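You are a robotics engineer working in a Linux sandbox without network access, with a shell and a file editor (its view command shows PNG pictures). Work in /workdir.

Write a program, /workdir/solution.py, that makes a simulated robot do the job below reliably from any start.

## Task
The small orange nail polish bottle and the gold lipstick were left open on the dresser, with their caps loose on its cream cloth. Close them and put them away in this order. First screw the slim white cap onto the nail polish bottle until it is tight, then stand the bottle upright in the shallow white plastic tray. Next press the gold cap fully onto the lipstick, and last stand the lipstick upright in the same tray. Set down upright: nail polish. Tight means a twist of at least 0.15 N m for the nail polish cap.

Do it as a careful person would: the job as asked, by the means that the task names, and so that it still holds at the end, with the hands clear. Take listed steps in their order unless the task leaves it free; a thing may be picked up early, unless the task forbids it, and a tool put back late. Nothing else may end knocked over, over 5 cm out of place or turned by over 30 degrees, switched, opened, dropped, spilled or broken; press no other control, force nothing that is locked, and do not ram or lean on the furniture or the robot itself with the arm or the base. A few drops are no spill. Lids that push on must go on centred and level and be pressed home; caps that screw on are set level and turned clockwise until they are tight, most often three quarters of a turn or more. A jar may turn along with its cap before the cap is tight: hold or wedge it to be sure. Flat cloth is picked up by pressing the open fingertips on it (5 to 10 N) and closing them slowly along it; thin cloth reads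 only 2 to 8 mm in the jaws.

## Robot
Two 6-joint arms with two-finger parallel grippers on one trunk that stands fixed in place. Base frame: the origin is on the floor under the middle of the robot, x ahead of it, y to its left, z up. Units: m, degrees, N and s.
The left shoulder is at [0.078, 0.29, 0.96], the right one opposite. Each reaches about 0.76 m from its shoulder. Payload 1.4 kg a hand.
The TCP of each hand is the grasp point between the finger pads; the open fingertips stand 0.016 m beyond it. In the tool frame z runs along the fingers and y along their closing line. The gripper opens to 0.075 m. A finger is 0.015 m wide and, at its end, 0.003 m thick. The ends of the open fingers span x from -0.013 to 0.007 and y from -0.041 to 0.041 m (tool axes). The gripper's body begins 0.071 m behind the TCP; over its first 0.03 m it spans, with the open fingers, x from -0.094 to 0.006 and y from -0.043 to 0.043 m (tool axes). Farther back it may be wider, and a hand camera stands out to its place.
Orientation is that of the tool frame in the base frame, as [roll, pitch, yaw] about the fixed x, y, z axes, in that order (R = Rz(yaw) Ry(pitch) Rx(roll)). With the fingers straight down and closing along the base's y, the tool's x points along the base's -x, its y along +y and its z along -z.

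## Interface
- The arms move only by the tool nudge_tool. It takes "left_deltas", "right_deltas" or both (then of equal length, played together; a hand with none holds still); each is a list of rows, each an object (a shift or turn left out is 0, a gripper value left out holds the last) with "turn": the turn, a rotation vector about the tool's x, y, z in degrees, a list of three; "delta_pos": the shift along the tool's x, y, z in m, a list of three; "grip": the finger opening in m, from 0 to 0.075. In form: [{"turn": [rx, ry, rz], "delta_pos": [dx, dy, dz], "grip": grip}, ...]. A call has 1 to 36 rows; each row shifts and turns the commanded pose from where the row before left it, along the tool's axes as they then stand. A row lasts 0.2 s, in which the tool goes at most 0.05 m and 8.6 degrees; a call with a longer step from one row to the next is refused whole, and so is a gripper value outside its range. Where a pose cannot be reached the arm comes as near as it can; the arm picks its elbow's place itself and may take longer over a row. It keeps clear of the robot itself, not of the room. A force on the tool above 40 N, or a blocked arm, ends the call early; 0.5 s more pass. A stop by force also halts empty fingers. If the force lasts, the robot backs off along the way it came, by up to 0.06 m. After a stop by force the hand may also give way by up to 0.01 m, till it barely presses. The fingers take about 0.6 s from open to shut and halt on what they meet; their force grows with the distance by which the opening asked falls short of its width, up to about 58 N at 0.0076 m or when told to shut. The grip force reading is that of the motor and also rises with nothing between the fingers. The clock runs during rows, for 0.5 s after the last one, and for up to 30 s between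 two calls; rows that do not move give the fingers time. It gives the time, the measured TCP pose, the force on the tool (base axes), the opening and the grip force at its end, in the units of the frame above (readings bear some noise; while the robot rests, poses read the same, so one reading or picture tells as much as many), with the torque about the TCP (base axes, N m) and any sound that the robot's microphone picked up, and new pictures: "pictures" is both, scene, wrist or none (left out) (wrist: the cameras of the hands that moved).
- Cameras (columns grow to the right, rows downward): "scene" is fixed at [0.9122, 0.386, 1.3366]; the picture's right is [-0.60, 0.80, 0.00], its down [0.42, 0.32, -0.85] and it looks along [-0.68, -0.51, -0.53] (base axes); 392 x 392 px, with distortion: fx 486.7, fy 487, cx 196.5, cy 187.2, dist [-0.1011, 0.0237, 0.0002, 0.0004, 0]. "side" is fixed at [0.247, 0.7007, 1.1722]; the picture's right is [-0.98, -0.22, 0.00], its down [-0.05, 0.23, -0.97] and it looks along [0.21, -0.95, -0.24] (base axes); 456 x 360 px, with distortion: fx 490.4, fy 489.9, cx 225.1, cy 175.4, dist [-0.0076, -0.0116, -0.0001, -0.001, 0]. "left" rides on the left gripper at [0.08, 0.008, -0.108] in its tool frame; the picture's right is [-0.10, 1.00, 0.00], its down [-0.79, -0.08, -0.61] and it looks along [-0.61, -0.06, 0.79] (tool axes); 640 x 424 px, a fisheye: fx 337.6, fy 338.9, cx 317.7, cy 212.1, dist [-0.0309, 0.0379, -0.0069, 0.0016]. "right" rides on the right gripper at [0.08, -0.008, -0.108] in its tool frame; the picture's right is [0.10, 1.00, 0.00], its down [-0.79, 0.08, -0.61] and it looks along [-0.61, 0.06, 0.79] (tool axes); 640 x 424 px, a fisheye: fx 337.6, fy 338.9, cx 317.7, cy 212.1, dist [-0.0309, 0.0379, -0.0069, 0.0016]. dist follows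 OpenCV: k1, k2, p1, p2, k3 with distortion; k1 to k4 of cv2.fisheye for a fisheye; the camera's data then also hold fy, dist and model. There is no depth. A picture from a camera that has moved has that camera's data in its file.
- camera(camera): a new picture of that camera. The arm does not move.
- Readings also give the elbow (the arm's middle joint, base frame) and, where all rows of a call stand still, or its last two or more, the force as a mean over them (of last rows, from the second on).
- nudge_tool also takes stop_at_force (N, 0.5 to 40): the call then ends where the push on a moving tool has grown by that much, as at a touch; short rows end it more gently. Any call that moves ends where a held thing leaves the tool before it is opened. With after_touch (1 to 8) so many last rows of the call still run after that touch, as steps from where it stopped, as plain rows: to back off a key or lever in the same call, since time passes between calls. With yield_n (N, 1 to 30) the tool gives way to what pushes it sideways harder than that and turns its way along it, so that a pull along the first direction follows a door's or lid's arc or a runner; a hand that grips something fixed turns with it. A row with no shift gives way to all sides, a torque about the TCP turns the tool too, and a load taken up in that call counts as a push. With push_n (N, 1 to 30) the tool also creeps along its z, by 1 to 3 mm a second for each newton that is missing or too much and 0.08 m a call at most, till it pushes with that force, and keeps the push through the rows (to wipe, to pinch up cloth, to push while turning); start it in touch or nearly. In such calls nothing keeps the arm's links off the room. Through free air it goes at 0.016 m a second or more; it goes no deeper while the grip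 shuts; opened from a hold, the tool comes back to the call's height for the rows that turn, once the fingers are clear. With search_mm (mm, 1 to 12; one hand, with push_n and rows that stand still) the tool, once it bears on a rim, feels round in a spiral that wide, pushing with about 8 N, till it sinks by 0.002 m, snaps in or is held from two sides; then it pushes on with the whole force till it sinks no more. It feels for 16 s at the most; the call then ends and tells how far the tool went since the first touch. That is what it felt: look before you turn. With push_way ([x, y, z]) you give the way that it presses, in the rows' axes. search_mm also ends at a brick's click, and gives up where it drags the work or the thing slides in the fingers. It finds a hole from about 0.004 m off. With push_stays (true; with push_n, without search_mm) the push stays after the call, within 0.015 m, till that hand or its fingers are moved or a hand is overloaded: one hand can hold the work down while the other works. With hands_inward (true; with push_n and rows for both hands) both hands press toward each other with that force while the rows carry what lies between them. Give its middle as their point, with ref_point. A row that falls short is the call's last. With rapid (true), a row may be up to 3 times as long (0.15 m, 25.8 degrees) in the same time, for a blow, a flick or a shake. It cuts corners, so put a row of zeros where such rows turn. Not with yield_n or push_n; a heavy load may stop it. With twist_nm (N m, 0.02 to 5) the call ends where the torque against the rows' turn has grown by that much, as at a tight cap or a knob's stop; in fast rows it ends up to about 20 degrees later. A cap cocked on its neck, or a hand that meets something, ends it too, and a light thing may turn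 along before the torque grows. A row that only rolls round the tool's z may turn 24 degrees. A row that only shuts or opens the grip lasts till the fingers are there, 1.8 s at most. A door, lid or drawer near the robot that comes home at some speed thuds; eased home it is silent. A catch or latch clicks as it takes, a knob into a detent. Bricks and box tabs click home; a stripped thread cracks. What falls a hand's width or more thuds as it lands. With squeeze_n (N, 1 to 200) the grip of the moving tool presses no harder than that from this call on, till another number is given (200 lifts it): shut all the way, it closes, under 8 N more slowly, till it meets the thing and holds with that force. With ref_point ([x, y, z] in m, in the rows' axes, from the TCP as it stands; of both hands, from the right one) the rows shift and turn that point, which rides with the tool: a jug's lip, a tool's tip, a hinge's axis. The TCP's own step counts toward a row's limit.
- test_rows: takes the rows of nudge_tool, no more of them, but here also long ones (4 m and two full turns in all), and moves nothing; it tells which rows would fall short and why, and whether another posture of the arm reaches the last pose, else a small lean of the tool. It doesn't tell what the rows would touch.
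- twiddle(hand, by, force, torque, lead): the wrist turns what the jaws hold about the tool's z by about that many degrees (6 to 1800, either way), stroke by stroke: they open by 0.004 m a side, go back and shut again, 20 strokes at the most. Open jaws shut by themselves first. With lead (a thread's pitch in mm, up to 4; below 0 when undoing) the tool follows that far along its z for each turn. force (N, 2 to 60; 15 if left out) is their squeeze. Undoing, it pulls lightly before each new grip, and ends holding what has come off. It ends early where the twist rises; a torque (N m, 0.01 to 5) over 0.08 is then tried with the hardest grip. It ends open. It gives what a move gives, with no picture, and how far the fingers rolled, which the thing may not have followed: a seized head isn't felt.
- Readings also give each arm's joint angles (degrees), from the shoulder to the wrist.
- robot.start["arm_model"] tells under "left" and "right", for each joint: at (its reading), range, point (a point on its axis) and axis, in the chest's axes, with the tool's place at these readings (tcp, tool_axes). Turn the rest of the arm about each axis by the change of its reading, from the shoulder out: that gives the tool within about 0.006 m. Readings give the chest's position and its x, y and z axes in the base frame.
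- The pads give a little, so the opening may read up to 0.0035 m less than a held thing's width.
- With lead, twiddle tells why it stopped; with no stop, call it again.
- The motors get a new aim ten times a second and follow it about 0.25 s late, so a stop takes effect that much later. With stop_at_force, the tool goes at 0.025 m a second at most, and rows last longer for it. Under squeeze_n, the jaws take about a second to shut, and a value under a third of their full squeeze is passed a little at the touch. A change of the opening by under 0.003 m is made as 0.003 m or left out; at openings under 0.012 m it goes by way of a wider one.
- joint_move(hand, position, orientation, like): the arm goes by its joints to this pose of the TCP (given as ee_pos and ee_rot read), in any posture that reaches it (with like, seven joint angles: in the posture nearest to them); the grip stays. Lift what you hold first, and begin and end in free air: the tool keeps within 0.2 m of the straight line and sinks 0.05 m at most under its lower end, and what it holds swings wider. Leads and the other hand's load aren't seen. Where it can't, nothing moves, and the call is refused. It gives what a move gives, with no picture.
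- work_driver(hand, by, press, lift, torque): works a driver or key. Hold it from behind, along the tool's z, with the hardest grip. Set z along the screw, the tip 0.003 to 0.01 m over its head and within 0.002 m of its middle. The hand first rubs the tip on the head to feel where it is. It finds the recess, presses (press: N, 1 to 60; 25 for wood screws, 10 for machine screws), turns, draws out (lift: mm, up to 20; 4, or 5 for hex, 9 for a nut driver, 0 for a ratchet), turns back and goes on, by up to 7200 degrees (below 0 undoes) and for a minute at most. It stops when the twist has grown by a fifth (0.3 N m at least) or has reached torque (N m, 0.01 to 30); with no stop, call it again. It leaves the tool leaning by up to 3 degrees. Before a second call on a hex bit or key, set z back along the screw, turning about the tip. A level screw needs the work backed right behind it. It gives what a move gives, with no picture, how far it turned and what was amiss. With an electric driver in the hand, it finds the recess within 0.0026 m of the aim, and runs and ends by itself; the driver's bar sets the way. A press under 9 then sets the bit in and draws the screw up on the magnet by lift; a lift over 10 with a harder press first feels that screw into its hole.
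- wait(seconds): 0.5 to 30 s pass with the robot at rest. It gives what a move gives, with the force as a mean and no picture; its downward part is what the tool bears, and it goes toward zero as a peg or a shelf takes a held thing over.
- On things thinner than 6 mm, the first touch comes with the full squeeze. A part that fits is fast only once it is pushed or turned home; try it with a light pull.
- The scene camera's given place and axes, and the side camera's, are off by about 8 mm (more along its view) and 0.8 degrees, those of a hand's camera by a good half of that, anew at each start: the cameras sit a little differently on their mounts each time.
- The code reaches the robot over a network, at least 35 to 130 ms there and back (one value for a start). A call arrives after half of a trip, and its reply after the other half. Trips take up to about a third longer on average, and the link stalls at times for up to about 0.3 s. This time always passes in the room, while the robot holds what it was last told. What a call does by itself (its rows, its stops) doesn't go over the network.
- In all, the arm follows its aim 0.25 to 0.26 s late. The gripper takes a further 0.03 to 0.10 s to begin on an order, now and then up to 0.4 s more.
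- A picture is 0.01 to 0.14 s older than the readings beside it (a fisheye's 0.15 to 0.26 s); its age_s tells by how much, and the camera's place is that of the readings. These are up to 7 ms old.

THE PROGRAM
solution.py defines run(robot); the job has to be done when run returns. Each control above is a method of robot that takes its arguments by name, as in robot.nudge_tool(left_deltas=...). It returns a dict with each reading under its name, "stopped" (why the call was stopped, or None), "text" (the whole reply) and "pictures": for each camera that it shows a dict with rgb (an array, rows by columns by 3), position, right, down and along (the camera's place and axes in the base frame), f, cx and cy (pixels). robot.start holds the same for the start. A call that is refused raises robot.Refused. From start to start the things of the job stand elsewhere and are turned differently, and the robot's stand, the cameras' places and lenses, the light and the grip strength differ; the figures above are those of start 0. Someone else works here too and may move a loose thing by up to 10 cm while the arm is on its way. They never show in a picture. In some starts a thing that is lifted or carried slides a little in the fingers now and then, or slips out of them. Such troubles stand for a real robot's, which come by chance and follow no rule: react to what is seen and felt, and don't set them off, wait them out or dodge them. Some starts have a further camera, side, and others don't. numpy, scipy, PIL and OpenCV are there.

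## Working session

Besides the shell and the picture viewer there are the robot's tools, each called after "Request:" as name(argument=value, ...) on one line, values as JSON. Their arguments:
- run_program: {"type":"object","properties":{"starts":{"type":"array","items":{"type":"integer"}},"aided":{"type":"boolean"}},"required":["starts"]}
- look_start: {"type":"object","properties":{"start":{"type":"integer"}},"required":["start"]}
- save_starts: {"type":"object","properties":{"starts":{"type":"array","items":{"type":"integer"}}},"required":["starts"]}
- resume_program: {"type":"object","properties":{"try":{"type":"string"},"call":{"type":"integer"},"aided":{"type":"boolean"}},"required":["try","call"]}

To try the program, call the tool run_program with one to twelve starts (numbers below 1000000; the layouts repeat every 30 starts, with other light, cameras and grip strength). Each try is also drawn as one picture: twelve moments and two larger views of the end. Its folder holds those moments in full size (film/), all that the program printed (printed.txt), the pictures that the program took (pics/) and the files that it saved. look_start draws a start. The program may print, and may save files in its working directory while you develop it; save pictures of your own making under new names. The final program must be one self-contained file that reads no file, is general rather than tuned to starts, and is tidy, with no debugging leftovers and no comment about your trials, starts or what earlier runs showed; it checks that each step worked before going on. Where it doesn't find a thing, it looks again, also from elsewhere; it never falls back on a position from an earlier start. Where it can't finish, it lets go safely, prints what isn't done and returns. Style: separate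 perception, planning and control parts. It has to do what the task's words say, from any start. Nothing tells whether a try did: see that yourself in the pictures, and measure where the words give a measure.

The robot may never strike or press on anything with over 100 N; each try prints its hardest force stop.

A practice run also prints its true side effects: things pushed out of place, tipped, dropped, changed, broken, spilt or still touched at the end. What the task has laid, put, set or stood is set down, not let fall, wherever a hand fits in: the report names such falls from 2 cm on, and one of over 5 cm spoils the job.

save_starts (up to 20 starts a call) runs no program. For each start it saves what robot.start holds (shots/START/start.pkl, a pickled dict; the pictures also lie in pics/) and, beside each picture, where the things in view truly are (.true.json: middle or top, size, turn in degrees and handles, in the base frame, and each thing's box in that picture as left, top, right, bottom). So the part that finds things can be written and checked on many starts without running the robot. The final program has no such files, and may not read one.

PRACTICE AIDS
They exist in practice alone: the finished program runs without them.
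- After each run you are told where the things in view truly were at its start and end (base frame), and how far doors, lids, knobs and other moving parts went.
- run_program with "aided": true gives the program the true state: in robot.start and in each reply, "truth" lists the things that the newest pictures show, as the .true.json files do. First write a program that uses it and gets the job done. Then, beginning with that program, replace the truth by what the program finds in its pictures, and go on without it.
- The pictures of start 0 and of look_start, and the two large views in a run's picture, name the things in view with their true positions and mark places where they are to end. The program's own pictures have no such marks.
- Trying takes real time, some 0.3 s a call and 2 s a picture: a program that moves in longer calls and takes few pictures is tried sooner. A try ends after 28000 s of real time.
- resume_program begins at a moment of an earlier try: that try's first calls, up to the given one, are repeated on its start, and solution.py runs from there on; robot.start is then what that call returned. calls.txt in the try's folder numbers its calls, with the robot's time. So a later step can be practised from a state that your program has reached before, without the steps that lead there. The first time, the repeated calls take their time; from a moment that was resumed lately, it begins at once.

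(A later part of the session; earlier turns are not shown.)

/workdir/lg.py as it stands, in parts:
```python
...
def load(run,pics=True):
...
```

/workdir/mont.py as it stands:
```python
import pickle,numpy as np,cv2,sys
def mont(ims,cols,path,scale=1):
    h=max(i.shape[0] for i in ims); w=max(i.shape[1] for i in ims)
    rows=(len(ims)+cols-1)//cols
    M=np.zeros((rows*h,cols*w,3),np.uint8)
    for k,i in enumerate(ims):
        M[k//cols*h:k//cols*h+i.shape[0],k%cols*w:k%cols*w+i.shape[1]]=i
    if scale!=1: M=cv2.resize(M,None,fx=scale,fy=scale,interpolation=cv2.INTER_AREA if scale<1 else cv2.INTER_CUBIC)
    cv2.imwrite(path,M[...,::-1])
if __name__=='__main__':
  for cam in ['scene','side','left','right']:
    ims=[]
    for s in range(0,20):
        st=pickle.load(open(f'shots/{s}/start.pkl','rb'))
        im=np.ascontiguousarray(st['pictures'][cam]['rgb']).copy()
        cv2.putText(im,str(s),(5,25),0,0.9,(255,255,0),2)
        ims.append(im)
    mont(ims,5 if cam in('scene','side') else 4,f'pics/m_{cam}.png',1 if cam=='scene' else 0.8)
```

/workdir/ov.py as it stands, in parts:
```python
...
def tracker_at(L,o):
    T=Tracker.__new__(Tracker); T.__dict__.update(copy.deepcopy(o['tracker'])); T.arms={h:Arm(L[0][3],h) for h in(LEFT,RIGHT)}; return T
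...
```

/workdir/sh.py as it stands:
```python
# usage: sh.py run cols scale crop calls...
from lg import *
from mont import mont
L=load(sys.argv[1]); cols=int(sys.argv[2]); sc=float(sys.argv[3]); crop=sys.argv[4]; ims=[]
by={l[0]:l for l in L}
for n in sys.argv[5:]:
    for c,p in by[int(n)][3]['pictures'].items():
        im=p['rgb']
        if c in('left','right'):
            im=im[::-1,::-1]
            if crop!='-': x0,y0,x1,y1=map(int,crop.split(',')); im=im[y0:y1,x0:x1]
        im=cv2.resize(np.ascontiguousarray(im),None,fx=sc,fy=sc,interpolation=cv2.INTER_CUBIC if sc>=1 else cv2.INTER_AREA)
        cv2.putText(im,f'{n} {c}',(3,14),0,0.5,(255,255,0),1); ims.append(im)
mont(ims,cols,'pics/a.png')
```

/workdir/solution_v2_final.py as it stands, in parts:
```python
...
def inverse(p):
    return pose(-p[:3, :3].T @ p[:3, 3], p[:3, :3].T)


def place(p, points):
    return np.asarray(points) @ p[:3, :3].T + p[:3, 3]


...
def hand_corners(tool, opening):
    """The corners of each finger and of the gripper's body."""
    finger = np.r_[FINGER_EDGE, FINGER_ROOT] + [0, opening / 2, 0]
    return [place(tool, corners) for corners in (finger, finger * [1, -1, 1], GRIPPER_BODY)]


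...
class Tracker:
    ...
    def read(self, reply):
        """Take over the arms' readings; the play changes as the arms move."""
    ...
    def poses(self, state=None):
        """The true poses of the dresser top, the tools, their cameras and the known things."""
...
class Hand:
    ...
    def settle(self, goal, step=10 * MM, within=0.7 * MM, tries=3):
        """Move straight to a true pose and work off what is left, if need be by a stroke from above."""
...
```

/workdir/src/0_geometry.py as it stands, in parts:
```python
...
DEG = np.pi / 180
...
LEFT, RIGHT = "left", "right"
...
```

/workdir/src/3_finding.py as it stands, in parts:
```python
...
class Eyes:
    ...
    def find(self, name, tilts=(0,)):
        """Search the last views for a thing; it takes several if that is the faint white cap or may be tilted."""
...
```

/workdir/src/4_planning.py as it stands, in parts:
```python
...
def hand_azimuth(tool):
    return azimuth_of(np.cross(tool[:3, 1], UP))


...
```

Request:
run_program(starts=[200,201,202,213,214,215,216,217,218,219,220], aided=true)

```text
start 200: the program ran to its end; ended at 490 s after 313 calls; force stops 0; side effects: none; picture: runs/031_start200/film.png
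truly, at the start (base frame, m): nail polish middle [0.465, 0.028, 0.824], turned 36.0 degrees; pod tray top [0.372, -0.116, 0.806], turned 45.0 degrees; lipstick middle [0.541, -0.058, 0.835], turned -77.0 degrees; pod tray middle [0.372, -0.116, 0.819], turned 45.0 degrees; music box winding key middle [0.379, -0.219, 0.842], turned to -0.0 degrees (shut 0.0, open 360.0); music box swan middle [0.451, -0.253, 0.915], turned to 0.1 degrees (shut 0.0, open 360.0); music box middle [0.453, -0.254, 0.835], turned -115.0 degrees; nail polish cap middle [0.572, 0.108, 0.818], turned -45.0 degrees; lipstick cap middle [0.642, 0.037, 0.824], turned -45.0 degrees; silk flower basket middle [0.576, -0.26, 0.961], turned -45.0 degrees
truly, at the end (base frame, m): nail polish middle [0.343, -0.144, 0.828], turned 21.0 degrees; pod tray top [0.372, -0.116, 0.806], turned 45.0 degrees; lipstick middle [0.404, -0.095, 0.839], turned -90.0 degrees; nail polish cap middle [0.343, -0.144, 0.859], turned 12.0 degrees; music box winding key middle [0.379, -0.219, 0.842], turned to -0.0 degrees (shut 0.0, open 360.0); music box swan middle [0.451, -0.252, 0.915], turned to 0.1 degrees (shut 0.0, open 360.0); lipstick cap middle [0.404, -0.095, 0.855], turned -96.0 degrees; pod tray middle [0.372, -0.116, 0.819], turned 45.0 degrees; music box middle [0.453, -0.254, 0.835], turned -115.0 degrees; silk flower basket middle [0.576, -0.26, 0.961], turned -45.0 degrees
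truly, parts that move: music box winding key turns from 0 (shut) to 360 (open) degrees: -0 at the start, -0 to -0 on the way, -0 at the end; music box swan turns from 0 (shut) to 360 (open) degrees: 0.1 at the start, 0.1 to 0.1 on the way, 0.1 at the end; dresser lamp knob turns from 0 (shut) to 90 (open) degrees: 0 at the start, 0 to 0 on the way, 0 at the end; dresser top right drawer slides from 0 (shut) to 349 (open) mm: 0 at the start, 0 to 0 on the way, 0 at the end; dresser top left drawer slides from 0 (shut) to 349 (open) mm: 0 at the start, 0 to 0 on the way, 0 at the end
Trying to stand the nail polish in the tray: the right hand has met something
Done.
calls 313 cpu 39

start 201: the program ran to its end; ended at 428 s after 276 calls; force stops 0; side effects: none; picture: runs/031_start201/film.png
truly, at the start (base frame, m): nail polish middle [0.579, 0.066, 0.824], turned 121.0 degrees; pod tray top [0.459, -0.06, 0.806], turned 48.0 degrees; lipstick middle [0.64, -0.007, 0.835], turned -42.0 degrees; music box winding key middle [0.473, -0.163, 0.842], turned to -0.0 degrees (shut 0.0, open 360.0); pod tray middle [0.459, -0.06, 0.819], turned 48.0 degrees; music box swan middle [0.547, -0.191, 0.915], turned to 0.1 degrees (shut 0.0, open 360.0); music box middle [0.549, -0.193, 0.835], turned -112.0 degrees; nail polish cap middle [0.644, 0.177, 0.818], turned -42.0 degrees
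truly, at the end (base frame, m): nail polish middle [0.441, -0.091, 0.828], turned 131.0 degrees; pod tray top [0.459, -0.06, 0.806], turned 48.0 degrees; lipstick middle [0.488, -0.037, 0.839], turned -52.0 degrees; nail polish cap middle [0.441, -0.091, 0.859], turned 53.0 degrees; music box winding key middle [0.473, -0.163, 0.842], turned to 0.0 degrees (shut 0.0, open 360.0); music box swan middle [0.547, -0.191, 0.915], turned to 0.1 degrees (shut 0.0, open 360.0); pod tray middle [0.459, -0.06, 0.819], turned 48.0 degrees; lipstick cap middle [0.488, -0.037, 0.855], turned -58.0 degrees; music box middle [0.549, -0.193, 0.835], turned -112.0 degrees
truly, parts that move: music box winding key turns from 0 (shut) to 360 (open) degrees: -0 at the start, -0 to -0 on the way, 0 at the end; music box swan turns from 0 (shut) to 360 (open) degrees: 0.1 at the start, 0.1 to 0.1 on the way, 0.1 at the end; dresser lamp knob turns from 0 (shut) to 90 (open) degrees: 0 at the start, 0 to 0 on the way, 0 at the end; dresser top right drawer slides from 0 (shut) to 349 (open) mm: 0 at the start, 0 to 0 on the way, 0 at the end
Trying to set the gold cap on the lipstick: the left hand has met something
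Done.
calls 276 cpu 36

start 202: the program ran to its end; ended at 495 s after 341 calls; force stops 0; side effects: none; picture: runs/031_start202/film.png
truly, at the start (base frame, m): nail polish middle [0.488, 0.12, 0.824], turned -47.0 degrees; pod tray top [0.39, -0.028, 0.806], turned 49.0 degrees; lipstick middle [0.537, 0.031, 0.835], turned 101.0 degrees; music box winding key middle [0.406, -0.131, 0.842], turned to -0.0 degrees (shut 0.0, open 360.0); music box swan middle [0.48, -0.158, 0.915], turned to 0.1 degrees (shut 0.0, open 360.0); music box middle [0.482, -0.159, 0.835], turned -111.0 degrees; pod tray middle [0.39, -0.028, 0.819], turned 49.0 degrees; nail polish cap middle [0.57, 0.213, 0.818], turned -41.0 degrees; silk flower basket middle [0.605, -0.155, 0.961], turned -41.0 degrees; lipstick cap middle [0.646, 0.147, 0.824], turned -41.0 degrees
truly, at the end (base frame, m): nail polish middle [0.364, -0.054, 0.828], turned -62.0 degrees; pod tray top [0.389, -0.028, 0.806], turned 49.0 degrees; lipstick middle [0.414, -0.004, 0.839], turned 90.0 degrees; nail polish cap middle [0.364, -0.054, 0.859], turned 18.0 degrees; music box winding key middle [0.406, -0.131, 0.842], turned to -0.0 degrees (shut 0.0, open 360.0); music box swan middle [0.48, -0.157, 0.915], turned to 0.1 degrees (shut 0.0, open 360.0); music box middle [0.482, -0.159, 0.835], turned -111.0 degrees; pod tray middle [0.389, -0.028, 0.819], turned 49.0 degrees; lipstick cap middle [0.414, -0.004, 0.855], turned -70.0 degrees; silk flower basket middle [0.605, -0.155, 0.961], turned -41.0 degrees
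truly, parts that move: music box winding key turns from 0 (shut) to 360 (open) degrees: -0 at the start, -0 to -0 on the way, -0 at the end; music box swan turns from 0 (shut) to 360 (open) degrees: 0.1 at the start, 0.1 to 0.1 on the way, 0.1 at the end; dresser lamp knob turns from 0 (shut) to 90 (open) degrees: 0 at the start, 0 to 0 on the way, 0 at the end; dresser top right drawer slides from 0 (shut) to 349 (open) mm: 0 at the start, 0 to 0 on the way, 0 at the end
Trying to stand the nail polish in the tray: the right arm is held back
Trying to get clear: the right arm is held back
Done.
calls 341 cpu 38

start 213: the program ran to its end; ended at 504 s after 346 calls; force stops 0; side effects: none; picture: runs/031_start213/film.png
truly, at the start (base frame, m): nail polish middle [0.468, -0.054, 0.824], turned 11.0 degrees; pod tray top [0.378, -0.152, 0.806], turned 39.0 degrees; lipstick middle [0.566, -0.13, 0.835], turned -51.0 degrees; music box winding key middle [0.375, -0.256, 0.842], turned to -0.0 degrees (shut 0.0, open 360.0); music box swan middle [0.443, -0.296, 0.915], turned to 0.1 degrees (shut 0.0, open 360.0); pod tray middle [0.378, -0.152, 0.819], turned 39.0 degrees; music box middle [0.444, -0.298, 0.835], turned -121.0 degrees; silk flower basket middle [0.566, -0.316, 0.961], turned -51.0 degrees; nail polish cap middle [0.599, 0.051, 0.818], turned -51.0 degrees; lipstick cap middle [0.662, -0.027, 0.824], turned -51.0 degrees
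truly, at the end (base frame, m): nail polish middle [0.352, -0.181, 0.828], turned 9.0 degrees; pod tray top [0.378, -0.153, 0.806], turned 39.0 degrees; lipstick middle [0.409, -0.133, 0.839], turned -61.0 degrees; nail polish cap middle [0.352, -0.181, 0.859], turned 7.0 degrees; music box winding key middle [0.375, -0.256, 0.842], turned to -0.0 degrees (shut 0.0, open 360.0); lipstick cap middle [0.409, -0.133, 0.855], turned -75.0 degrees; pod tray middle [0.378, -0.153, 0.819], turned 39.0 degrees; music box swan middle [0.443, -0.296, 0.915], turned to 0.1 degrees (shut 0.0, open 360.0); music box middle [0.444, -0.298, 0.835], turned -121.0 degrees; silk flower basket middle [0.566, -0.316, 0.961], turned -51.0 degrees
truly, parts that move: music box winding key turns from 0 (shut) to 360 (open) degrees: -0 at the start, -0 to -0 on the way, -0 at the end; music box swan turns from 0 (shut) to 360 (open) degrees: 0.1 at the start, 0.1 to 0.1 on the way, 0.1 at the end; dresser lamp knob turns from 0 (shut) to 90 (open) degrees: 0 at the start, 0 to 0 on the way, 0 at the end; dresser top right drawer slides from 0 (shut) to 349 (open) mm: 0 at the start, 0 to 0 on the way, 0 at the end; dresser top left drawer slides from 0 (shut) to 349 (open) mm: 0 at the start, 0 to 0 on the way, 0 at the end
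Trying to set the white cap on the nail polish: injected drop
Done.
calls 346 cpu 46

start 214: the program ran to its end; ended at 494 s after 307 calls; force stops 0; side effects: none; picture: runs/031_start214/film.png
truly, at the start (base frame, m): nail polish middle [0.47, 0.039, 0.824], turned 7.0 degrees; pod tray top [0.4, -0.075, 0.806], turned 48.0 degrees; lipstick middle [0.581, -0.021, 0.835], turned -42.0 degrees; music box winding key middle [0.414, -0.177, 0.842], turned to -0.0 degrees (shut 0.0, open 360.0); pod tray middle [0.4, -0.075, 0.819], turned 48.0 degrees; music box swan middle [0.488, -0.205, 0.915], turned to 0.1 degrees (shut 0.0, open 360.0); music box middle [0.489, -0.207, 0.835], turned -112.0 degrees; nail polish cap middle [0.584, 0.163, 0.818], turned -42.0 degrees; silk flower basket middle [0.612, -0.205, 0.961], turned -42.0 degrees; lipstick cap middle [0.659, 0.097, 0.824], turned -42.0 degrees
truly, at the end (base frame, m): nail polish middle [0.374, -0.105, 0.828], turned -1.0 degrees; pod tray top [0.4, -0.075, 0.806], turned 48.0 degrees; lipstick middle [0.422, -0.051, 0.839], turned -55.0 degrees; nail polish cap middle [0.374, -0.105, 0.859], turned 134.0 degrees; music box winding key middle [0.414, -0.177, 0.842], turned to -0.0 degrees (shut 0.0, open 360.0); music box swan middle [0.488, -0.205, 0.915], turned to 0.1 degrees (shut 0.0, open 360.0); lipstick cap middle [0.422, -0.051, 0.855], turned -55.0 degrees; pod tray middle [0.4, -0.075, 0.819], turned 48.0 degrees; music box middle [0.489, -0.207, 0.835], turned -112.0 degrees; silk flower basket middle [0.612, -0.205, 0.961], turned -42.0 degrees
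truly, parts that move: music box winding key turns from 0 (shut) to 360 (open) degrees: -0 at the start, -0 to -0 on the way, -0 at the end; music box swan turns from 0 (shut) to 360 (open) degrees: 0.1 at the start, 0.1 to 0.1 on the way, 0.1 at the end; dresser lamp knob turns from 0 (shut) to 90 (open) degrees: 0 at the start, 0 to 0 on the way, 0 at the end; dresser top right drawer slides from 0 (shut) to 349 (open) mm: 0 at the start, 0 to 0 on the way, 0 at the end; dresser top left drawer slides from 0 (shut) to 349 (open) mm: 0 at the start, 0 to 0 on the way, 0 at the end
Trying to set the white cap on the nail polish: injected drop
Trying to set the white cap on the nail polish: the left hand cannot reach [0.53 0.16 0.87]
Done.
calls 307 cpu 51

start 215: the program ran to its end; ended at 388 s after 267 calls; force stops 0; side effects: none; picture: runs/031_start215/film.png
truly, at the start (base frame, m): nail polish middle [0.475, 0.013, 0.824], turned -119.0 degrees; pod tray top [0.38, -0.104, 0.806], turned 39.0 degrees; lipstick middle [0.544, -0.068, 0.835], turned 141.0 degrees; music box winding key middle [0.377, -0.208, 0.842], turned to -0.0 degrees (shut 0.0, open 360.0); pod tray middle [0.38, -0.104, 0.819], turned 39.0 degrees; music box swan middle [0.446, -0.248, 0.915], turned to 0.1 degrees (shut 0.0, open 360.0); music box middle [0.447, -0.25, 0.835], turned -121.0 degrees; nail polish cap middle [0.602, 0.099, 0.818], turned -51.0 degrees; silk flower basket middle [0.568, -0.268, 0.961], turned -51.0 degrees
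truly, at the end (base frame, m): nail polish middle [0.35, -0.129, 0.828], turned -126.0 degrees; lipstick middle [0.412, -0.083, 0.839], turned 131.0 degrees; nail polish cap middle [0.35, -0.129, 0.859], turned 26.0 degrees; music box winding key middle [0.377, -0.208, 0.842], turned to 0.0 degrees (shut 0.0, open 360.0); music box swan middle [0.446, -0.248, 0.915], turned to 0.1 degrees (shut 0.0, open 360.0); lipstick cap middle [0.412, -0.083, 0.855], turned -62.0 degrees; pod tray middle [0.38, -0.104, 0.819], turned 39.0 degrees; music box middle [0.447, -0.25, 0.835], turned -121.0 degrees; silk flower basket middle [0.568, -0.268, 0.961], turned -51.0 degrees
truly, parts that move: music box winding key turns from 0 (shut) to 360 (open) degrees: -0 at the start, -0 to -0 on the way, 0 at the end; music box swan turns from 0 (shut) to 360 (open) degrees: 0.1 at the start, 0.1 to 0.1 on the way, 0.1 at the end; dresser lamp knob turns from 0 (shut) to 90 (open) degrees: 0 at the start, 0 to 0 on the way, 0 at the end; dresser top right drawer slides from 0 (shut) to 349 (open) mm: 0 at the start, 0 to 0 on the way, 0 at the end
Trying to set the gold cap on the lipstick: injected drop
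Done.
calls 267 cpu 38

start 216: the program ran to its end; ended at 467 s after 307 calls; force stops 0; side effects: none; picture: runs/031_start216/film.png
truly, at the start (base frame, m): nail polish middle [0.474, -0.018, 0.824], turned 49.0 degrees; pod tray top [0.402, -0.145, 0.806], turned 43.0 degrees; lipstick middle [0.572, -0.072, 0.835], turned 108.0 degrees; music box winding key middle [0.407, -0.249, 0.842], turned to -0.0 degrees (shut 0.0, open 360.0); pod tray middle [0.402, -0.145, 0.819], turned 43.0 degrees; music box swan middle [0.478, -0.283, 0.915], turned to 0.1 degrees (shut 0.0, open 360.0); music box middle [0.479, -0.285, 0.835], turned -117.0 degrees; silk flower basket middle [0.602, -0.293, 0.961], turned -47.0 degrees; nail polish cap middle [0.605, 0.076, 0.818], turned -47.0 degrees
truly, at the end (base frame, m): nail polish middle [0.375, -0.171, 0.828], turned 58.0 degrees; pod tray top [0.402, -0.145, 0.806], turned 43.0 degrees; lipstick middle [0.43, -0.125, 0.839], turned 99.0 degrees; nail polish cap middle [0.375, -0.171, 0.859], turned 39.0 degrees; music box winding key middle [0.407, -0.249, 0.842], turned to 0.0 degrees (shut 0.0, open 360.0); lipstick cap middle [0.43, -0.125, 0.855], turned -89.0 degrees; pod tray middle [0.402, -0.145, 0.819], turned 43.0 degrees; music box swan middle [0.478, -0.283, 0.915], turned to 0.1 degrees (shut 0.0, open 360.0); music box middle [0.479, -0.285, 0.835], turned -117.0 degrees; silk flower basket middle [0.602, -0.293, 0.961], turned -47.0 degrees
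truly, parts that move: music box winding key turns from 0 (shut) to 360 (open) degrees: -0 at the start, -0 to -0 on the way, 0 at the end; music box swan turns from 0 (shut) to 360 (open) degrees: 0.1 at the start, 0.1 to 0.1 on the way, 0.1 at the end; dresser lamp knob turns from 0 (shut) to 90 (open) degrees: 0 at the start, 0 to 0 on the way, 0 at the end; dresser top right drawer slides from 0 (shut) to 349 (open) mm: 0 at the start, 0 to 0 on the way, 0 at the end
Trying to set the gold cap on the lipstick: injected drop
Done.
calls 307 cpu 43

start 217: the program ran to its end; ended at 453 s after 272 calls; force stops 0; side effects: pod tray tipped; nail polish tipped; pod tray was pushed out of place; pod tray is still touched; nail polish is still touched; picture: runs/031_start217/film.png
truly, at the start (base frame, m): nail polish middle [0.504, 0.094, 0.824], turned -174.0 degrees; pod tray top [0.388, -0.049, 0.806], turned 48.0 degrees; lipstick middle [0.532, 0.001, 0.835], turned 139.0 degrees; pod tray middle [0.388, -0.049, 0.819], turned 48.0 degrees; music box winding key middle [0.402, -0.151, 0.842], turned to -0.0 degrees (shut 0.0, open 360.0); music box swan middle [0.476, -0.18, 0.915], turned to 0.1 degrees (shut 0.0, open 360.0); music box middle [0.477, -0.182, 0.835], turned -112.0 degrees; silk flower basket middle [0.6, -0.18, 0.961], turned -42.0 degrees; nail polish cap middle [0.574, 0.188, 0.818], turned -42.0 degrees
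truly, at the end (base frame, m): nail polish middle [0.224, 0.206, 1.007], turned -123.0 degrees; pod tray top [0.153, 0.205, 1.014], turned 139.0 degrees; lipstick middle [0.532, 0.001, 0.835], turned 139.0 degrees; nail polish cap middle [0.251, 0.193, 1.015], turned 66.0 degrees; pod tray middle [0.161, 0.202, 1.025], turned 139.0 degrees; music box winding key middle [0.402, -0.152, 0.842], turned to -0.0 degrees (shut 0.0, open 360.0); music box swan middle [0.476, -0.18, 0.915], turned to 0.1 degrees (shut 0.0, open 360.0); music box middle [0.477, -0.182, 0.835], turned -112.0 degrees; silk flower basket middle [0.6, -0.18, 0.961], turned -42.0 degrees
truly, parts that move: music box winding key turns from 0 (shut) to 360 (open) degrees: -0 at the start, -0 to -0 on the way, -0 at the end; music box swan turns from 0 (shut) to 360 (open) degrees: 0.1 at the start, 0.1 to 0.1 on the way, 0.1 at the end; dresser lamp knob turns from 0 (shut) to 90 (open) degrees: 0 at the start, 0 to 0 on the way, 0 at the end; dresser top right drawer slides from 0 (shut) to 349 (open) mm: 0 at the start, 0 to 0 on the way, 0 at the end
Trying to stand the nail polish in the tray: stopped in row 6 (right hand): the held thing left the tool; the commanded pose is now the measured one
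Trying to stand the nail polish in the tray: the left hand has met something
Trying to stand the nail polish in the tray: the right hand has met something
Trying to stand the nail polish in the tray: the right hand has met something
Trying to stand the nail polish in the tray: the right hand has met something
Trying to stand the nail polish in the tray: the right hand has met something
Trying to stand the nail polish in the tray: the right hand has met something
Trying to stand the nail polish in the tray: the right hand has met something
Trying to let go: the left hand has met something
Not done: stand the nail polish in the tray; set the gold cap on the lipstick; press the gold cap home; stand the lipstick in the tray.
calls 272 cpu 44

start 218: the program ran to its end; ended at 450 s after 292 calls; force stops 0; side effects: none; picture: runs/031_start218/film.png
truly, at the start (base frame, m): nail polish middle [0.525, 0.06, 0.824], turned -152.0 degrees; pod tray top [0.371, -0.064, 0.806], turned 40.0 degrees; lipstick middle [0.553, -0.025, 0.835], turned 119.0 degrees; music box swan middle [0.467, -0.199, 0.915], turned to 0.1 degrees (shut 0.0, open 360.0); music box winding key middle [0.398, -0.16, 0.842], turned to -0.0 degrees (shut 0.0, open 360.0); pod tray middle [0.371, -0.064, 0.819], turned 40.0 degrees; music box middle [0.468, -0.201, 0.835], turned -120.0 degrees; silk flower basket middle [0.59, -0.217, 0.961], turned -50.0 degrees; nail polish cap middle [0.618, 0.151, 0.818], turned -50.0 degrees
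truly, at the end (base frame, m): nail polish middle [0.346, -0.09, 0.828], turned -163.0 degrees; pod tray top [0.371, -0.065, 0.806], turned 40.0 degrees; lipstick middle [0.403, -0.043, 0.839], turned 59.0 degrees; nail polish cap middle [0.346, -0.09, 0.859], turned 22.0 degrees; music box winding key middle [0.398, -0.16, 0.842], turned to 0.0 degrees (shut 0.0, open 360.0); music box swan middle [0.467, -0.199, 0.915], turned to 0.1 degrees (shut 0.0, open 360.0); pod tray middle [0.371, -0.065, 0.819], turned 40.0 degrees; lipstick cap middle [0.403, -0.043, 0.855], turned -122.0 degrees; music box middle [0.468, -0.201, 0.835], turned -120.0 degrees; silk flower basket middle [0.59, -0.217, 0.961], turned -50.0 degrees
truly, parts that move: music box swan turns from 0 (shut) to 360 (open) degrees: 0.1 at the start, 0.1 to 0.1 on the way, 0.1 at the end; music box winding key turns from 0 (shut) to 360 (open) degrees: -0 at the start, -0 to -0 on the way, 0 at the end; dresser lamp knob turns from 0 (shut) to 90 (open) degrees: 0 at the start, 0 to 0 on the way, 0 at the end; dresser top right drawer slides from 0 (shut) to 349 (open) mm: 0 at the start, 0 to 0 on the way, 0 at the end
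Trying to stand the lipstick in the tray: injected drop
Done.
calls 292 cpu 43

start 219: the program ran to its end; ended at 625 s after 310 calls; force stops 0; side effects: nail polish was dropped, not set down; picture: runs/031_start219/film.png
truly, at the start (base frame, m): nail polish middle [0.49, 0.057, 0.824], turned 22.0 degrees; pod tray top [0.407, -0.062, 0.806], turned 50.0 degrees; lipstick middle [0.586, -0.004, 0.835], turned -40.0 degrees; pod tray middle [0.407, -0.062, 0.819], turned 50.0 degrees; music box winding key middle [0.424, -0.164, 0.842], turned to -0.0 degrees (shut 0.0, open 360.0); music box swan middle [0.499, -0.19, 0.915], turned to 0.1 degrees (shut 0.0, open 360.0); music box middle [0.5, -0.192, 0.835], turned -110.0 degrees; nail polish cap middle [0.584, 0.181, 0.818], turned -40.0 degrees; lipstick cap middle [0.661, 0.116, 0.824], turned -40.0 degrees; silk flower basket middle [0.623, -0.186, 0.961], turned -40.0 degrees
truly, at the end (base frame, m): nail polish middle [0.375, -0.085, 0.828], turned 41.0 degrees; pod tray top [0.404, -0.061, 0.806], turned 49.0 degrees; lipstick middle [0.586, -0.004, 0.835], turned -40.0 degrees; nail polish cap middle [0.375, -0.085, 0.859], turned 57.0 degrees; music box winding key middle [0.424, -0.164, 0.842], turned to 0.0 degrees (shut 0.0, open 360.0); music box swan middle [0.499, -0.19, 0.915], turned to 0.1 degrees (shut 0.0, open 360.0); pod tray middle [0.404, -0.061, 0.819], turned 49.0 degrees; music box middle [0.5, -0.192, 0.835], turned -110.0 degrees; silk flower basket middle [0.623, -0.186, 0.961], turned -40.0 degrees
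truly, parts that move: music box winding key turns from 0 (shut) to 360 (open) degrees: -0 at the start, -0 to -0 on the way, 0 at the end; music box swan turns from 0 (shut) to 360 (open) degrees: 0.1 at the start, 0.1 to 0.1 on the way, 0.1 at the end; dresser lamp knob turns from 0 (shut) to 90 (open) degrees: 0 at the start, 0 to 0 on the way, 0 at the end; dresser top right drawer slides from 0 (shut) to 349 (open) mm: 0 at the start, 0 to 0 on the way, 0 at the end; dresser top left drawer slides from 0 (shut) to 349 (open) mm: 0 at the start, 0 to 0 on the way, 0 at the end
Trying to stand the nail polish in the tray: the left arm is held back
Trying to get clear: the left arm is held back
Trying to stand the nail polish in the tray: injected drop
Trying to stand the nail polish in the tray: cannot find the nail polish bottle
Trying to stand the nail polish in the tray: cannot find the nail polish bottle
Trying to stand the nail polish in the tray: cannot find the nail polish bottle
Trying to stand the nail polish in the tray: cannot find the nail polish bottle
Trying to stand the nail polish in the tray: cannot find the nail polish bottle
Trying to stand the nail polish in the tray: cannot find the nail polish bottle
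Not done: stand the nail polish in the tray; set the gold cap on the lipstick; press the gold cap home; stand the lipstick in the tray.
calls 310 cpu 145

start 220: the program ran to its end; ended at 588 s after 255 calls; force stops 0; side effects: pod tray tipped; pod tray was pushed out of place; picture: runs/031_start220/film.png
truly, at the start (base frame, m): nail polish middle [0.493, 0.047, 0.824], turned 39.0 degrees; pod tray top [0.4, -0.107, 0.806], turned 50.0 degrees; lipstick middle [0.556, -0.039, 0.835], turned -54.0 degrees; pod tray middle [0.4, -0.107, 0.819], turned 50.0 degrees; music box winding key middle [0.417, -0.209, 0.842], turned to -0.0 degrees (shut 0.0, open 360.0); music box swan middle [0.492, -0.235, 0.915], turned to 0.1 degrees (shut 0.0, open 360.0); music box middle [0.493, -0.237, 0.835], turned -110.0 degrees; nail polish cap middle [0.576, 0.136, 0.818], turned -40.0 degrees; lipstick cap middle [0.653, 0.072, 0.824], turned -40.0 degrees; silk flower basket middle [0.616, -0.23, 0.961], turned -40.0 degrees
truly, at the end (base frame, m): nail polish middle [0.655, 0.216, 0.827], turned -176.0 degrees; pod tray top [0.681, 0.246, 0.887], turned 151.0 degrees; lipstick middle [0.556, -0.039, 0.835], turned -54.0 degrees; music box winding key middle [0.417, -0.209, 0.842], turned to -0.0 degrees (shut 0.0, open 360.0); music box swan middle [0.492, -0.235, 0.915], turned to 0.1 degrees (shut 0.0, open 360.0); music box middle [0.494, -0.237, 0.835], turned -110.0 degrees; silk flower basket middle [0.616, -0.23, 0.961], turned -40.0 degrees
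truly, parts that move: music box winding key turns from 0 (shut) to 360 (open) degrees: -0 at the start, -0 to -0 on the way, -0 at the end; music box swan turns from 0 (shut) to 360 (open) degrees: 0.1 at the start, 0.1 to 0.1 on the way, 0.1 at the end; dresser lamp knob turns from 0 (shut) to 90 (open) degrees: 0 at the start, 0 to 0 on the way, 0 at the end; dresser top right drawer slides from 0 (shut) to 349 (open) mm: 0 at the start, 0 to 0 on the way, 0 at the end; dresser top left drawer slides from 0 (shut) to 349 (open) mm: 0 at the start, 0 to 0 on the way, 0 at the end
Trying to screw the white cap tight: injected drop
Trying to screw the white cap tight: stopped in row 6 (left hand): the held thing left the tool; the commanded pose is now the measured one
Trying to screw the white cap tight: the nail polish bottle is not where it was
Trying to screw the white cap tight: cannot find the nail polish bottle
Trying to screw the white cap tight: cannot find the nail polish bottle
Trying to screw the white cap tight: cannot find the nail polish bottle
Trying to screw the white cap tight: cannot find the nail polish bottle
Trying to screw the white cap tight: cannot find the nail polish bottle
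Not done: screw the white cap tight; stand the nail polish in the tray; set the gold cap on the lipstick; press the gold cap home; stand the lipstick in the tray.
calls 255 cpu 163
```

```bash
cd /workdir; for s in 200 202 219; do echo "#### $s"; awk '/== stow_bottle/{f=1} f{print; n++} n>26{exit}' runs/031_start$s/trace.txt | grep -v "see " | cut -c1-200; done; cat lg.py >/dev/null; python3 - <<'EOF'
import sys; sys.path.insert(0,'/workdir')
from lg import *
for s in (202,219):
    for n,name,kw,o in load(f'031_start{s}',False):
        if 'out of reach' in o.get('text',''): print(s,n,name,[ (k,len(v)) for k,v in kw.items() if 'deltas' in k], [l for l in o['text'].split('\n') if 'reach' in l])
EOF
```

```text
#### 200
[166] == stow_bottle cpu 18
[167]    plan r take the white cap (360 -55 913 az39 p0) crowd 0.00 [ 7.2 12.5  2.5 11.8  3.3 10.1]
[168] r grip t241.6 (366 -59 960 az10 p1)  F[0.3, 0.1, -0.2] w0.0343
[168]    route 1 [ 9.2 14.4  4.5 17.9  2.  11.5  0.2] ['L', 'G', 'tray', 'dres']
[169] r go t244.4 (368 -50 978 az39 p2) err [ 7.2  5.5 -0.8] F[-4.0, -3.1, -1.5] w0.0343
[172] r settle t247.9 (360 -58 944 az39 p2) err [-1.6 -0.5  1.6] F[-5.3, -2.4, 0.0] w0.0343
[176] r settle t255.8 (363 -57 920 az39 p1) err [ 2.5 -0.1  7.8] F[5.0, 3.0, 6.6] w0.0343
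[178] == get_clear cpu 19
[180] r grip t260.1 (370 -65 918 az38 p4)  F[1.4, -2.2, 0.8] w0.0561
[181]    plan r rest (225 -205 1000 az30 p15) crowd 0.00 [19.2 26.   6.6 22.5  2.6  7.8  5.1]
[181]    route 1 [ 9.2 14.8  4.6 17.9  2.3  7.9  0.5] ['L', 'G', 'tray', 'dres']
[182] r go t265.3 (223 -205 1000 az31 p15) err [-2.  -0.   0.1] F[2.2, 1.1, 1.1] w0.0564
[182] == get_clear cpu 19
[183] l grip t266.2 (355 -43 866 az-79 p84)  F[-1.0, 1.4, -0.1] w0.0279
[184] == stow_bottle cpu 20
[185]    plan r take the white cap (354 -51 929 az40 p4) crowd 0.00 [ 8.6 13.6  3.1 13.7  3.6 10. ]
[186] r grip t270.6 (222 -205 1000 az31 p15)  F[1.7, 1.7, 0.0] w0.0343
[187] r go t274.2 (351 -51 992 az40 p4) err [ 0.   2.3 -1.6] F[-4.4, -3.6, -2.9] w0.0343
[190] r settle t277.6 (353 -52 958 az41 p4) err [-0.3  0.5 -0.9] F[-6.6, -3.8, -2.3] w0.0343
[194] r settle t285.2 (356 -51 933 az40 p4) err [ 0.8 -0.7  4.5] F[4.0, 0.6, 3.1] w0.0343
[199] r settle t294.2 (355 -50 920 az41 p5) err [ 2.7 -2.4  7.2] F[2.4, 0.0, 6.1] w0.034
#### 202
[228] == stow_bottle cpu 19
[229]    plan r take the white cap (336 -25 917 az45 p0) crowd 0.00 [ 8.4 15.2  2.8 12.8  3.3  9. ]
[230] r grip t313.7 (339 -29 960 az27 p1)  F[-2.1, -1.5, -0.1] w0.0342
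[230]    route 1 [10.5 16.9  4.7 18.4  2.1 10.2  0.1] ['L', 'G', 'tray', 'dres']
[231] r go t316.1 (340 -19 979 az44 p1) err [ 4.2  5.8 -3.5] F[-3.2, -3.0, -2.7] w0.0342
[234] r settle t319.6 (335 -27 945 az45 p1) err [-0.6  0.1 -1.4] F[-3.4, -3.0, -0.6] w0.0342
[238] r settle t327.4 (336 -28 924 az45 p0) err [ 0.1 -1.   7.3] F[2.0, 2.9, 4.9] w0.0342
[243] r settle t336.6 (335 -25 912 az45 p3) err [ 3.1 -0.9 11.1] F[4.8, -0.4, 9.5] w0.0339
[244] r grip t338.0 (331 -22 907 az45 p4)  F[2.3, 1.3, 8.1] w0.0126
[246] l grip t339.5 (324 -13 855 az-78 p82)  F[-1.6, 1.7, -0.2] w0.051
[250] l grip t343.3 (315 26 871 az-78 p82)  F[2.3, -0.9, -2.9] w0.075
[250]    plan r bring the nail polish bottle to its place (357 -62 884 az39 p1) crowd 0.00 [ 7.  14.9  1.4  1.7  1.2  9.4]
[250]    plan l look on (280 70 954 az-46 p30) crowd 0.00 [12.7 18.6  5.4 18.3  7.4  7.1  1. ]
[251] l go t348.8 (282 71 954 az-46 p30) err [2.2 0.9 0.3] F[-2.7, 1.6, -1.3] w0.075
[252]    tray 1 0.65 [380. -35. 799.] ([0.39, -0.028, 0.819], 252)
[252]    plan r bring the nail polish bottle to its place (358 -62 884 az39 p1) crowd 0.00 [ 7.  14.9  1.4  1.7  1.2  9.5  1.7]
[252]    route 1 [ 7.8 14.9 -0.1  2.8  1.4  8.5  0.7] ['L', 'G', 'tray', 'dres']
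[253] == get_clear cpu 22
[255] r grip t351.5 (335 -23 906 az44 p4)  F[-0.8, -3.7, 4.5] w0.0126
[256] == get_clear cpu 22
#### 219
[145] == stow_bottle cpu 19
[146]    plan r take the white cap (363 -60 891 az38 p0) crowd 0.00 [ 8.4 14.9  1.8  9.8  2.1 10. ]
[147] r grip t233.8 (365 -70 939 az103 p8)  F[-0.5, 0.1, -2.1] w0.0345
[147]    route 1 [11.  16.5  4.  15.8  0.4 10.7  0.2] ['L', 'G', 'tray', 'dres']
[148] r go t238.2 (359 -65 955 az39 p2) err [-3.9 -5.2 -1.3] F[-4.3, -3.4, -0.8] w0.0345
[151] r settle t241.6 (362 -59 922 az38 p2) err [-0.5 -1.7 -0.5] F[-0.9, -1.4, -1.2] w0.0345
[153] r settle t244.1 (364 -57 894 az38 p2) err [ 0.5 -0.3  0.5] F[0.5, -1.0, 1.8] w0.0345
[155] r grip t245.9 (362 -57 892 az39 p2)  F[-4.3, -3.3, 0.0] w0.0145
[157] l grip t247.3 (354 -52 848 az-14 p86)  F[1.4, 0.2, 0.1] w0.0499
[161] l grip t250.7 (316 -42 857 az-14 p86)  F[0.9, -1.8, -1.7] w0.0748
[161]    plan r bring the nail polish bottle to its place (377 -84 870 az34 p1) crowd 0.02 [ 7.9 14.7  1.3  1.7  0.8  9.5]
[161]    plan l look on (289 61 952 az-46 p30) crowd 0.00 [14.8 18.6  5.7 18.8  8.   7.4  1.4]
[161]    route 1 [12.8 18.1  0.9  7.   5.7  0.5  0.6] ['L', 'G', 'tray', 'dres']
[162] == get_clear cpu 22
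[163] r grip t253.9 (362 -57 892 az39 p2)  F[-3.9, -2.6, 0.8] w0.0145
[164] == get_clear cpu 22
[165]    plan l rest (225 205 1000 az-30 p15) crowd 0.00 [21.9 23.2 11.4 33.7 13.1  7.7  4.5]
[165]    route 2 [13.1 18.6  1.8  9.6  6.   0.3  0.7] ['L', 'G', 'tray', 'dres']
[166] == stow_bottle cpu 22
[167] l grip t258.9 (313 -33 878 az-18 p80)  F[0.9, -2.8, -2.6] w0.0748
[167]    plan r bring the nail polish bottle to its place (377 -84 870 az34 p1) crowd 0.02 [ 7.9 14.7  1.3  1.7  0.8  9.5]
202 253 nudge_tool [('right_deltas', 6)] ['right hand out of reach, approached as far as the arm can: row 1 (row 1: the arm would meet the other arm; short by 0.017 m and 2.0 degrees)']
202 256 nudge_tool [('right_deltas', 5)] ['right hand out of reach, approached as far as the arm can: row 1 (row 1: the arm would meet the other arm; short by 0.004 m and 1.0 degrees)']
219 162 nudge_tool [('left_deltas', 17)] ["left hand out of reach, approached as far as the arm can: row 5 (row 5: the arm would meet the robot's body; short by 0.005 m and 2.0 degrees)"]
219 166 nudge_tool [('left_deltas', 26)] ["left hand out of reach, approached as far as the arm can: row 2 (row 2: the arm would meet the robot's body; short by 0.005 m and 0.0 degrees)"]
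```

```bash
cd /workdir && cat ov.py; OMP_NUM_THREADS=1 python3 sh.py 031_start200 3 1 - 170 173 195 201; grep -h -A8 "take the white cap" runs/029*/trace.txt | grep -E "plan r take|r settle" | cut -c1-90 | awk '/plan/{printf "\n%s", $0} /settle/{ sub(/.*err/,""); sub(/F.*/,""); printf "%s", $0}' | cut -c1-60,88-200; grep -h -B1 -A9 "plan r take the white cap" runs/029*/trace.txt | grep -c .
```

```text
# usage: ov.py run cols size scale names calls...   (replays view+follow from the logged tracker state)
from lg import *
from mont import mont
import copy
SN={'B':BOTTLE,'W':WHITE_CAP,'L':LIPSTICK,'G':GOLD_CAP}
def tracker_at(L,o):
    T=Tracker.__new__(Tracker); T.__dict__.update(copy.deepcopy(o['tracker'])); T.arms={h:Arm(L[0][3],h) for h in(LEFT,RIGHT)}; return T
if __name__=='__main__':
    L=load(sys.argv[1]); cols,size=int(sys.argv[2]),int(sys.argv[3]); sc=float(sys.argv[4]); names=[SN[c] for c in sys.argv[5] if c in SN]; ims=[]; by={l[0]:l for l in L}
    for n in sys.argv[6:]:
        n=min(k for k in by if k>=int(n) and 'tracker' in by[k][3]); o=by[n][3]; (h,p),=o['pictures'].items(); T=tracker_at(L,o); v=T.view(h,p); m=T.follow(v,T.solids)
        print(n,h,{k:round(float(x),2) for k,x in m.items()})
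        im=overlay(T,v,names,None if names else (320,212),sc,size); cv2.putText(im,f'{n} {h}',(3,14),0,0.5,(255,255,0),1); ims.append(im)
    mont(ims,cols,'pics/a.png')

[160]    plan r take the white cap (391 -25 913 az40 p8) cro9   [-2.   0.8  1.8]  [ 0.3 -0.9  3.4] 
[144]    plan r take the white cap (366 -147 906 az27 p0) cr.2  [ 0.5 -0.1 -0.4]  [-0.3  0.5 -0.2] 
[146]    plan r take the white cap (351 -55 911 az40 p0) cro4   [ 0.1  0.4 -0.5]  [ 2.2 -0.2  1.7] 
[142]    plan r take the white cap (365 -86 913 az35 p4) cro7   [0.2 0.9 0.1]  [-0.1  0.3 -0.2] 
[182]    plan r take the white cap (356 -108 917 az33 p0) cr.1  [-0.3 -0.5 -0.5]  [-0.9  0.   0. ] 
[139]    plan r take the white cap (404 -23 911 az39 p8) cro4   [-0.8  0.2  1.2]  [-0.6 -0.   2.1] 
[175]    plan r take the white cap (355 -117 910 az32 p0) cr.1  [-0.  -0.  -0.5]  [-0.2 -0.3  0. ] 
[176]    plan r take the white cap (364 -55 912 az39 p0) cro4   [-0.5  0.8 -2. ]  [ 0.3 -0.3  4.3] 
[178]    plan r take the white cap (362 -65 909 az38 p0) cro    [-1.4 -0.1 -0.9]  [1.6 0.7 3.8] 
[153]    plan r take the white cap (365 -126 918 az30 p0) cr.8  [-0.3  1.1 -0.5]  [-0.6  0.7 -0. ] 
[156]    plan r take the white cap (349 -47 916 az41 p4) cro1   [0.3 0.1 0.6]  [ 0.7 -0.4  2.9] 
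131
```

View /workdir/pics/a.png

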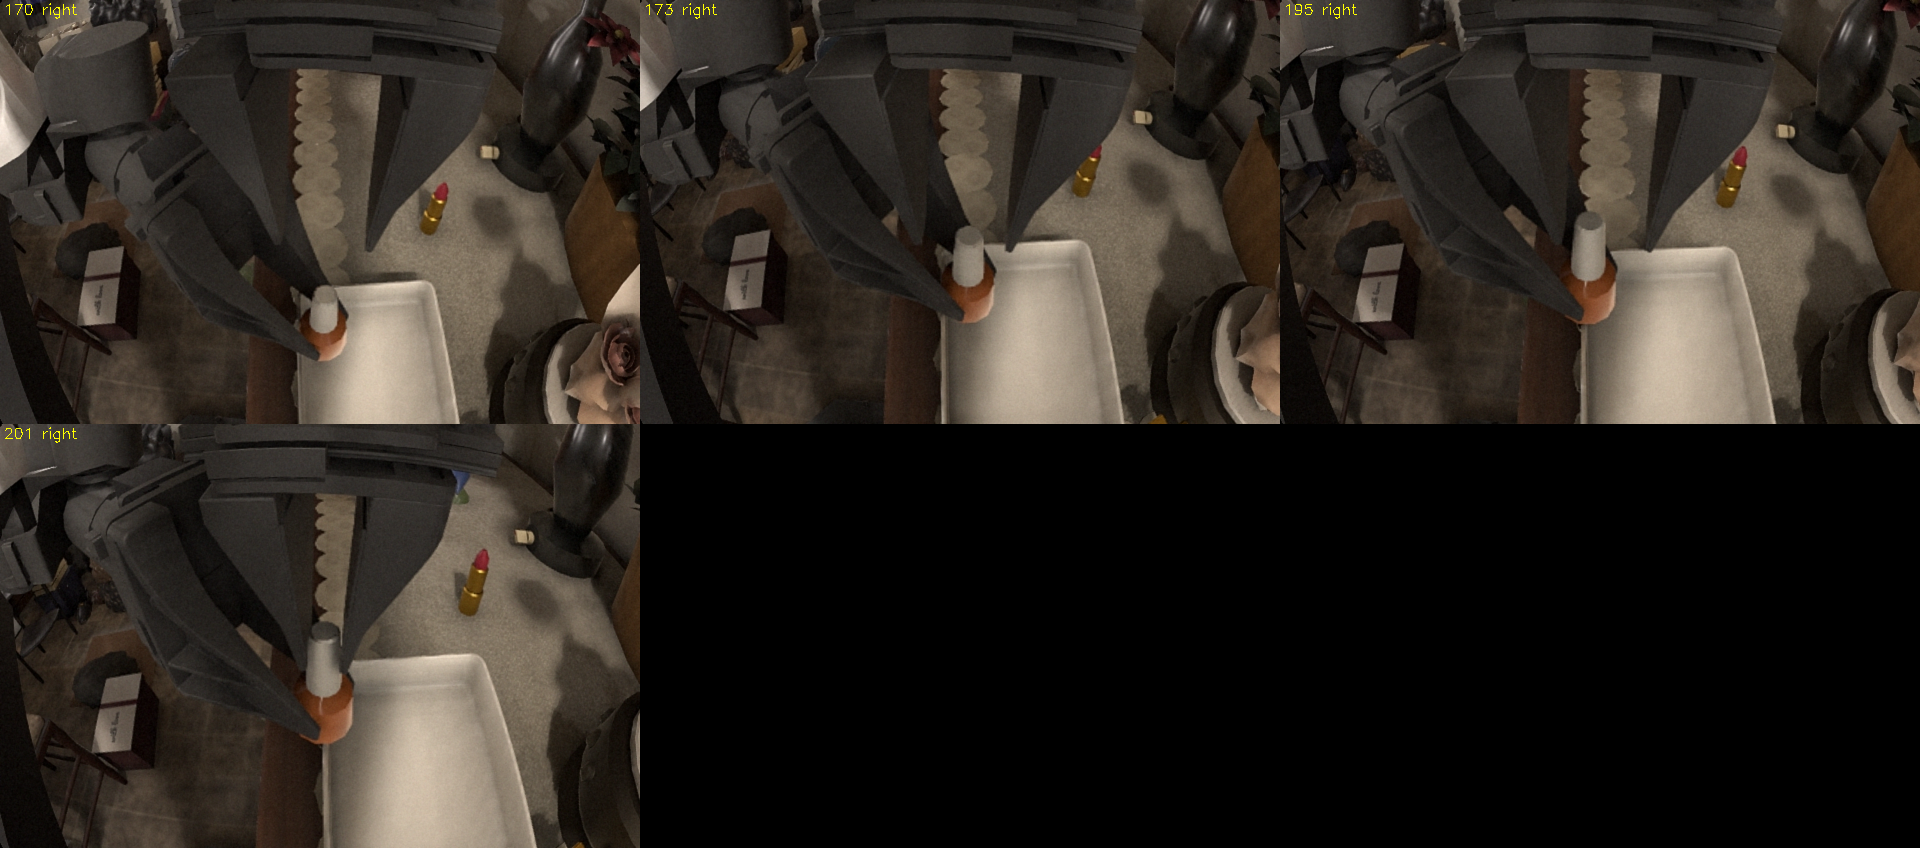

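```bash
cd /workdir && cat > hh.py <<'EOF'
from lg import *
from ov import tracker_at
import re
def dense(c):
    s=np.linspace(0,1,25)[:,None,None,None]; return (c[:,None]*s+c*(1-s)).reshape(-1,3)
for r in sorted(glob.glob('runs/029_*')+glob.glob('runs/031_*')) if len(sys.argv)<2 else sorted(glob.glob('runs/'+sys.argv[1]+'*')):
    tr=open(r+'/trace.txt').read(); L=load(os.path.basename(r),False); by={l[0]:l for l in L}
    i=tr.find('plan r take the white cap')
    if i<0: continue
    ms=list(re.finditer(r'\[(\d+)\] r settle.*err \[(.*?)\] F\[(.*?)\]',tr[i:]))[1:2]
    for m in ms:
        n=int(m.group(1)); k=max(k for k in by if k<=n+1 and 'tracker' in by[k][3]); T=tracker_at(L,by[k][3]); T.read(by[n][3]); Q=T.poses()
        A=[dense(c) for c in hand_corners(Q[RIGHT],T.openings[RIGHT])]; B=[dense(c) for c in hand_corners(Q[LEFT],T.openings[LEFT])]
        D=[]
        for ia,a in enumerate(A):
            for ib,b in enumerate(B):
                d,j=KDTree(b).query(a); D.append((d.min(),ia,ib,place(inverse(Q[RIGHT]),a[d.argmin()]),place(inverse(Q[LEFT]),b[j[d.argmin()]])))
        D.sort(key=lambda x:x[0])
        print(r[5:],'rel %.0f'%((hand_azimuth(Q[RIGHT])-hand_azimuth(Q[LEFT]))/DEG),'lp %.0f'%np.degrees(np.arccos(-Q[LEFT][2,2])),'dz %.0f'%(1e3*(Q[RIGHT][2,3]-Q[LEFT][2,3])),'ez',m.group(2).split()[-1],'Fz',m.group(3).split()[-1],' | '.join('%.0f %d%d %s %s'%(d*1e3,a,b,(p*1e3).round().astype(int),(q*1e3).round().astype(int)) for d,a,b,p,q in D[:1]+[x for x in D if x[1]==2 and x[2]==2]))
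EOF
OMP_NUM_THREADS=1 python3 hh.py
```

```text
029_start140 rel 119 lp 84 dz 53 ez 3.4 Fz 2.8 14 01 [ 5 19 14] [-26 -14 -13] | 35 22 [-61  43 -71] [-94  22 -71]
029_start146 rel 88 lp 85 dz 43 ez -0.2 Fz 0.6 7 00 [-8 17 11] [-26  15 -13] | 32 22 [  6  43 -71] [-94   0 -71]
029_start149 rel 116 lp 84 dz 55 ez 1.7 Fz 1.9 17 01 [ 7 19 14] [-28 -14 -16] | 28 22 [-69  43 -71] [-94  43 -71]
029_start150 rel 68 lp 85 dz 41 ez -0.2 Fz 0.7 4 00 [-5 17 14] [-25  14 -12] | 25 22 [  6  43 -71] [-94   4 -71]
029_start151 rel 69 lp 85 dz 45 ez 0. Fz 1.7 4 00 [-5 17 14] [-26  14 -13] | 29 22 [  6  43 -71] [-94  11 -71]
029_start152 rel 112 lp 85 dz 50 ez 2.1 Fz 1.1 9 01 [ 7 19 14] [-26 -14 -13] | 34 22 [-65  43 -71] [-94  29 -71]
029_start153 rel 96 lp 84 dz 46 ez 0. Fz 1.7 5 01 [ 7 20 14] [-28 -15 -16] | 25 22 [-52  43 -71] [-94  43 -71]
029_start154 rel 116 lp 83 dz 60 ez 4.3 Fz 3.8 20 01 [ 4 18 14] [-30 -15 -18] | 30 22 [-69  43 -71] [-94  43 -71]
029_start155 rel 114 lp 84 dz 60 ez 3.8 Fz 3.6 18 01 [ 5 19 14] [-30 -15 -18] | 33 22 [-69  43 -71] [-94  43 -71]
029_start156 rel 100 lp 85 dz 42 ez -0. Fz 2.8 4 01 [ 8 20 14] [-27 -15 -14] | 21 22 [-52  43 -71] [-94  43 -71]
029_start157 rel 119 lp 81 dz 59 ez 2.9 Fz 4.2 16 01 [ 3 19 14] [-30 -14 -18] | 33 22 [-52  43 -71] [-94  14 -71]
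031_start200 rel 119 lp 83 dz 60 ez 7.8 Fz 6.6 21 01 [ 4 19 14] [-28 -14 -16] | 34 22 [-69  43 -71] [-94  36 -71]
031_start201 rel 89 lp 85 dz 41 ez -1.4 Fz -0.8 7 00 [-9 17 10] [-26  14 -13] | 31 22 [  6  43 -71] [-94 -11 -71]
031_start202 rel 123 lp 83 dz 64 ez 7.3 Fz 4.9 24 01 [ 1 18 15] [-30 -15 -18] | 34 22 [-81  43 -71] [-94  43 -83]
031_start213 rel 108 lp 85 dz 44 ez -0. Fz 1.6 4 01 [ 8 19 14] [-26 -14 -13] | 19 22 [-65  43 -71] [-94  43 -71]
031_start214 rel 116 lp 84 dz 58 ez 4.3 Fz 3.5 18 01 [ 5 19 14] [-28 -15 -16] | 31 22 [-69  43 -71] [-94  43 -71]
031_start215 rel 112 lp 83 dz 57 ez 2.5 Fz 1.8 17 01 [ 4 19 14] [-28 -15 -16] | 30 22 [-69  43 -71] [-94  43 -71]
031_start216 rel 100 lp 85 dz 42 ez -0.7 Fz 2.8 4 01 [ 8 19 14] [-26 -15 -13] | 24 22 [-52  43 -71] [-94  43 -71]
031_start217 rel 119 lp 84 dz 57 ez 3.9 Fz 5.1 16 01 [ 4 18 14] [-28 -14 -16] | 32 22 [-65  43 -71] [-94  32 -71]
031_start218 rel 114 lp 81 dz 61 ez 4.6 Fz 4.8 19 01 [ 3 18 14] [-31 -15 -20] | 34 22 [-61  43 -71] [-94  32 -71]
031_start219 rel 53 lp 86 dz 46 ez 0.5 Fz 1.8 8 00 [-1 18 15] [-23  14  -8] | 37 22 [  6  43 -71] [-94  25 -71]
```

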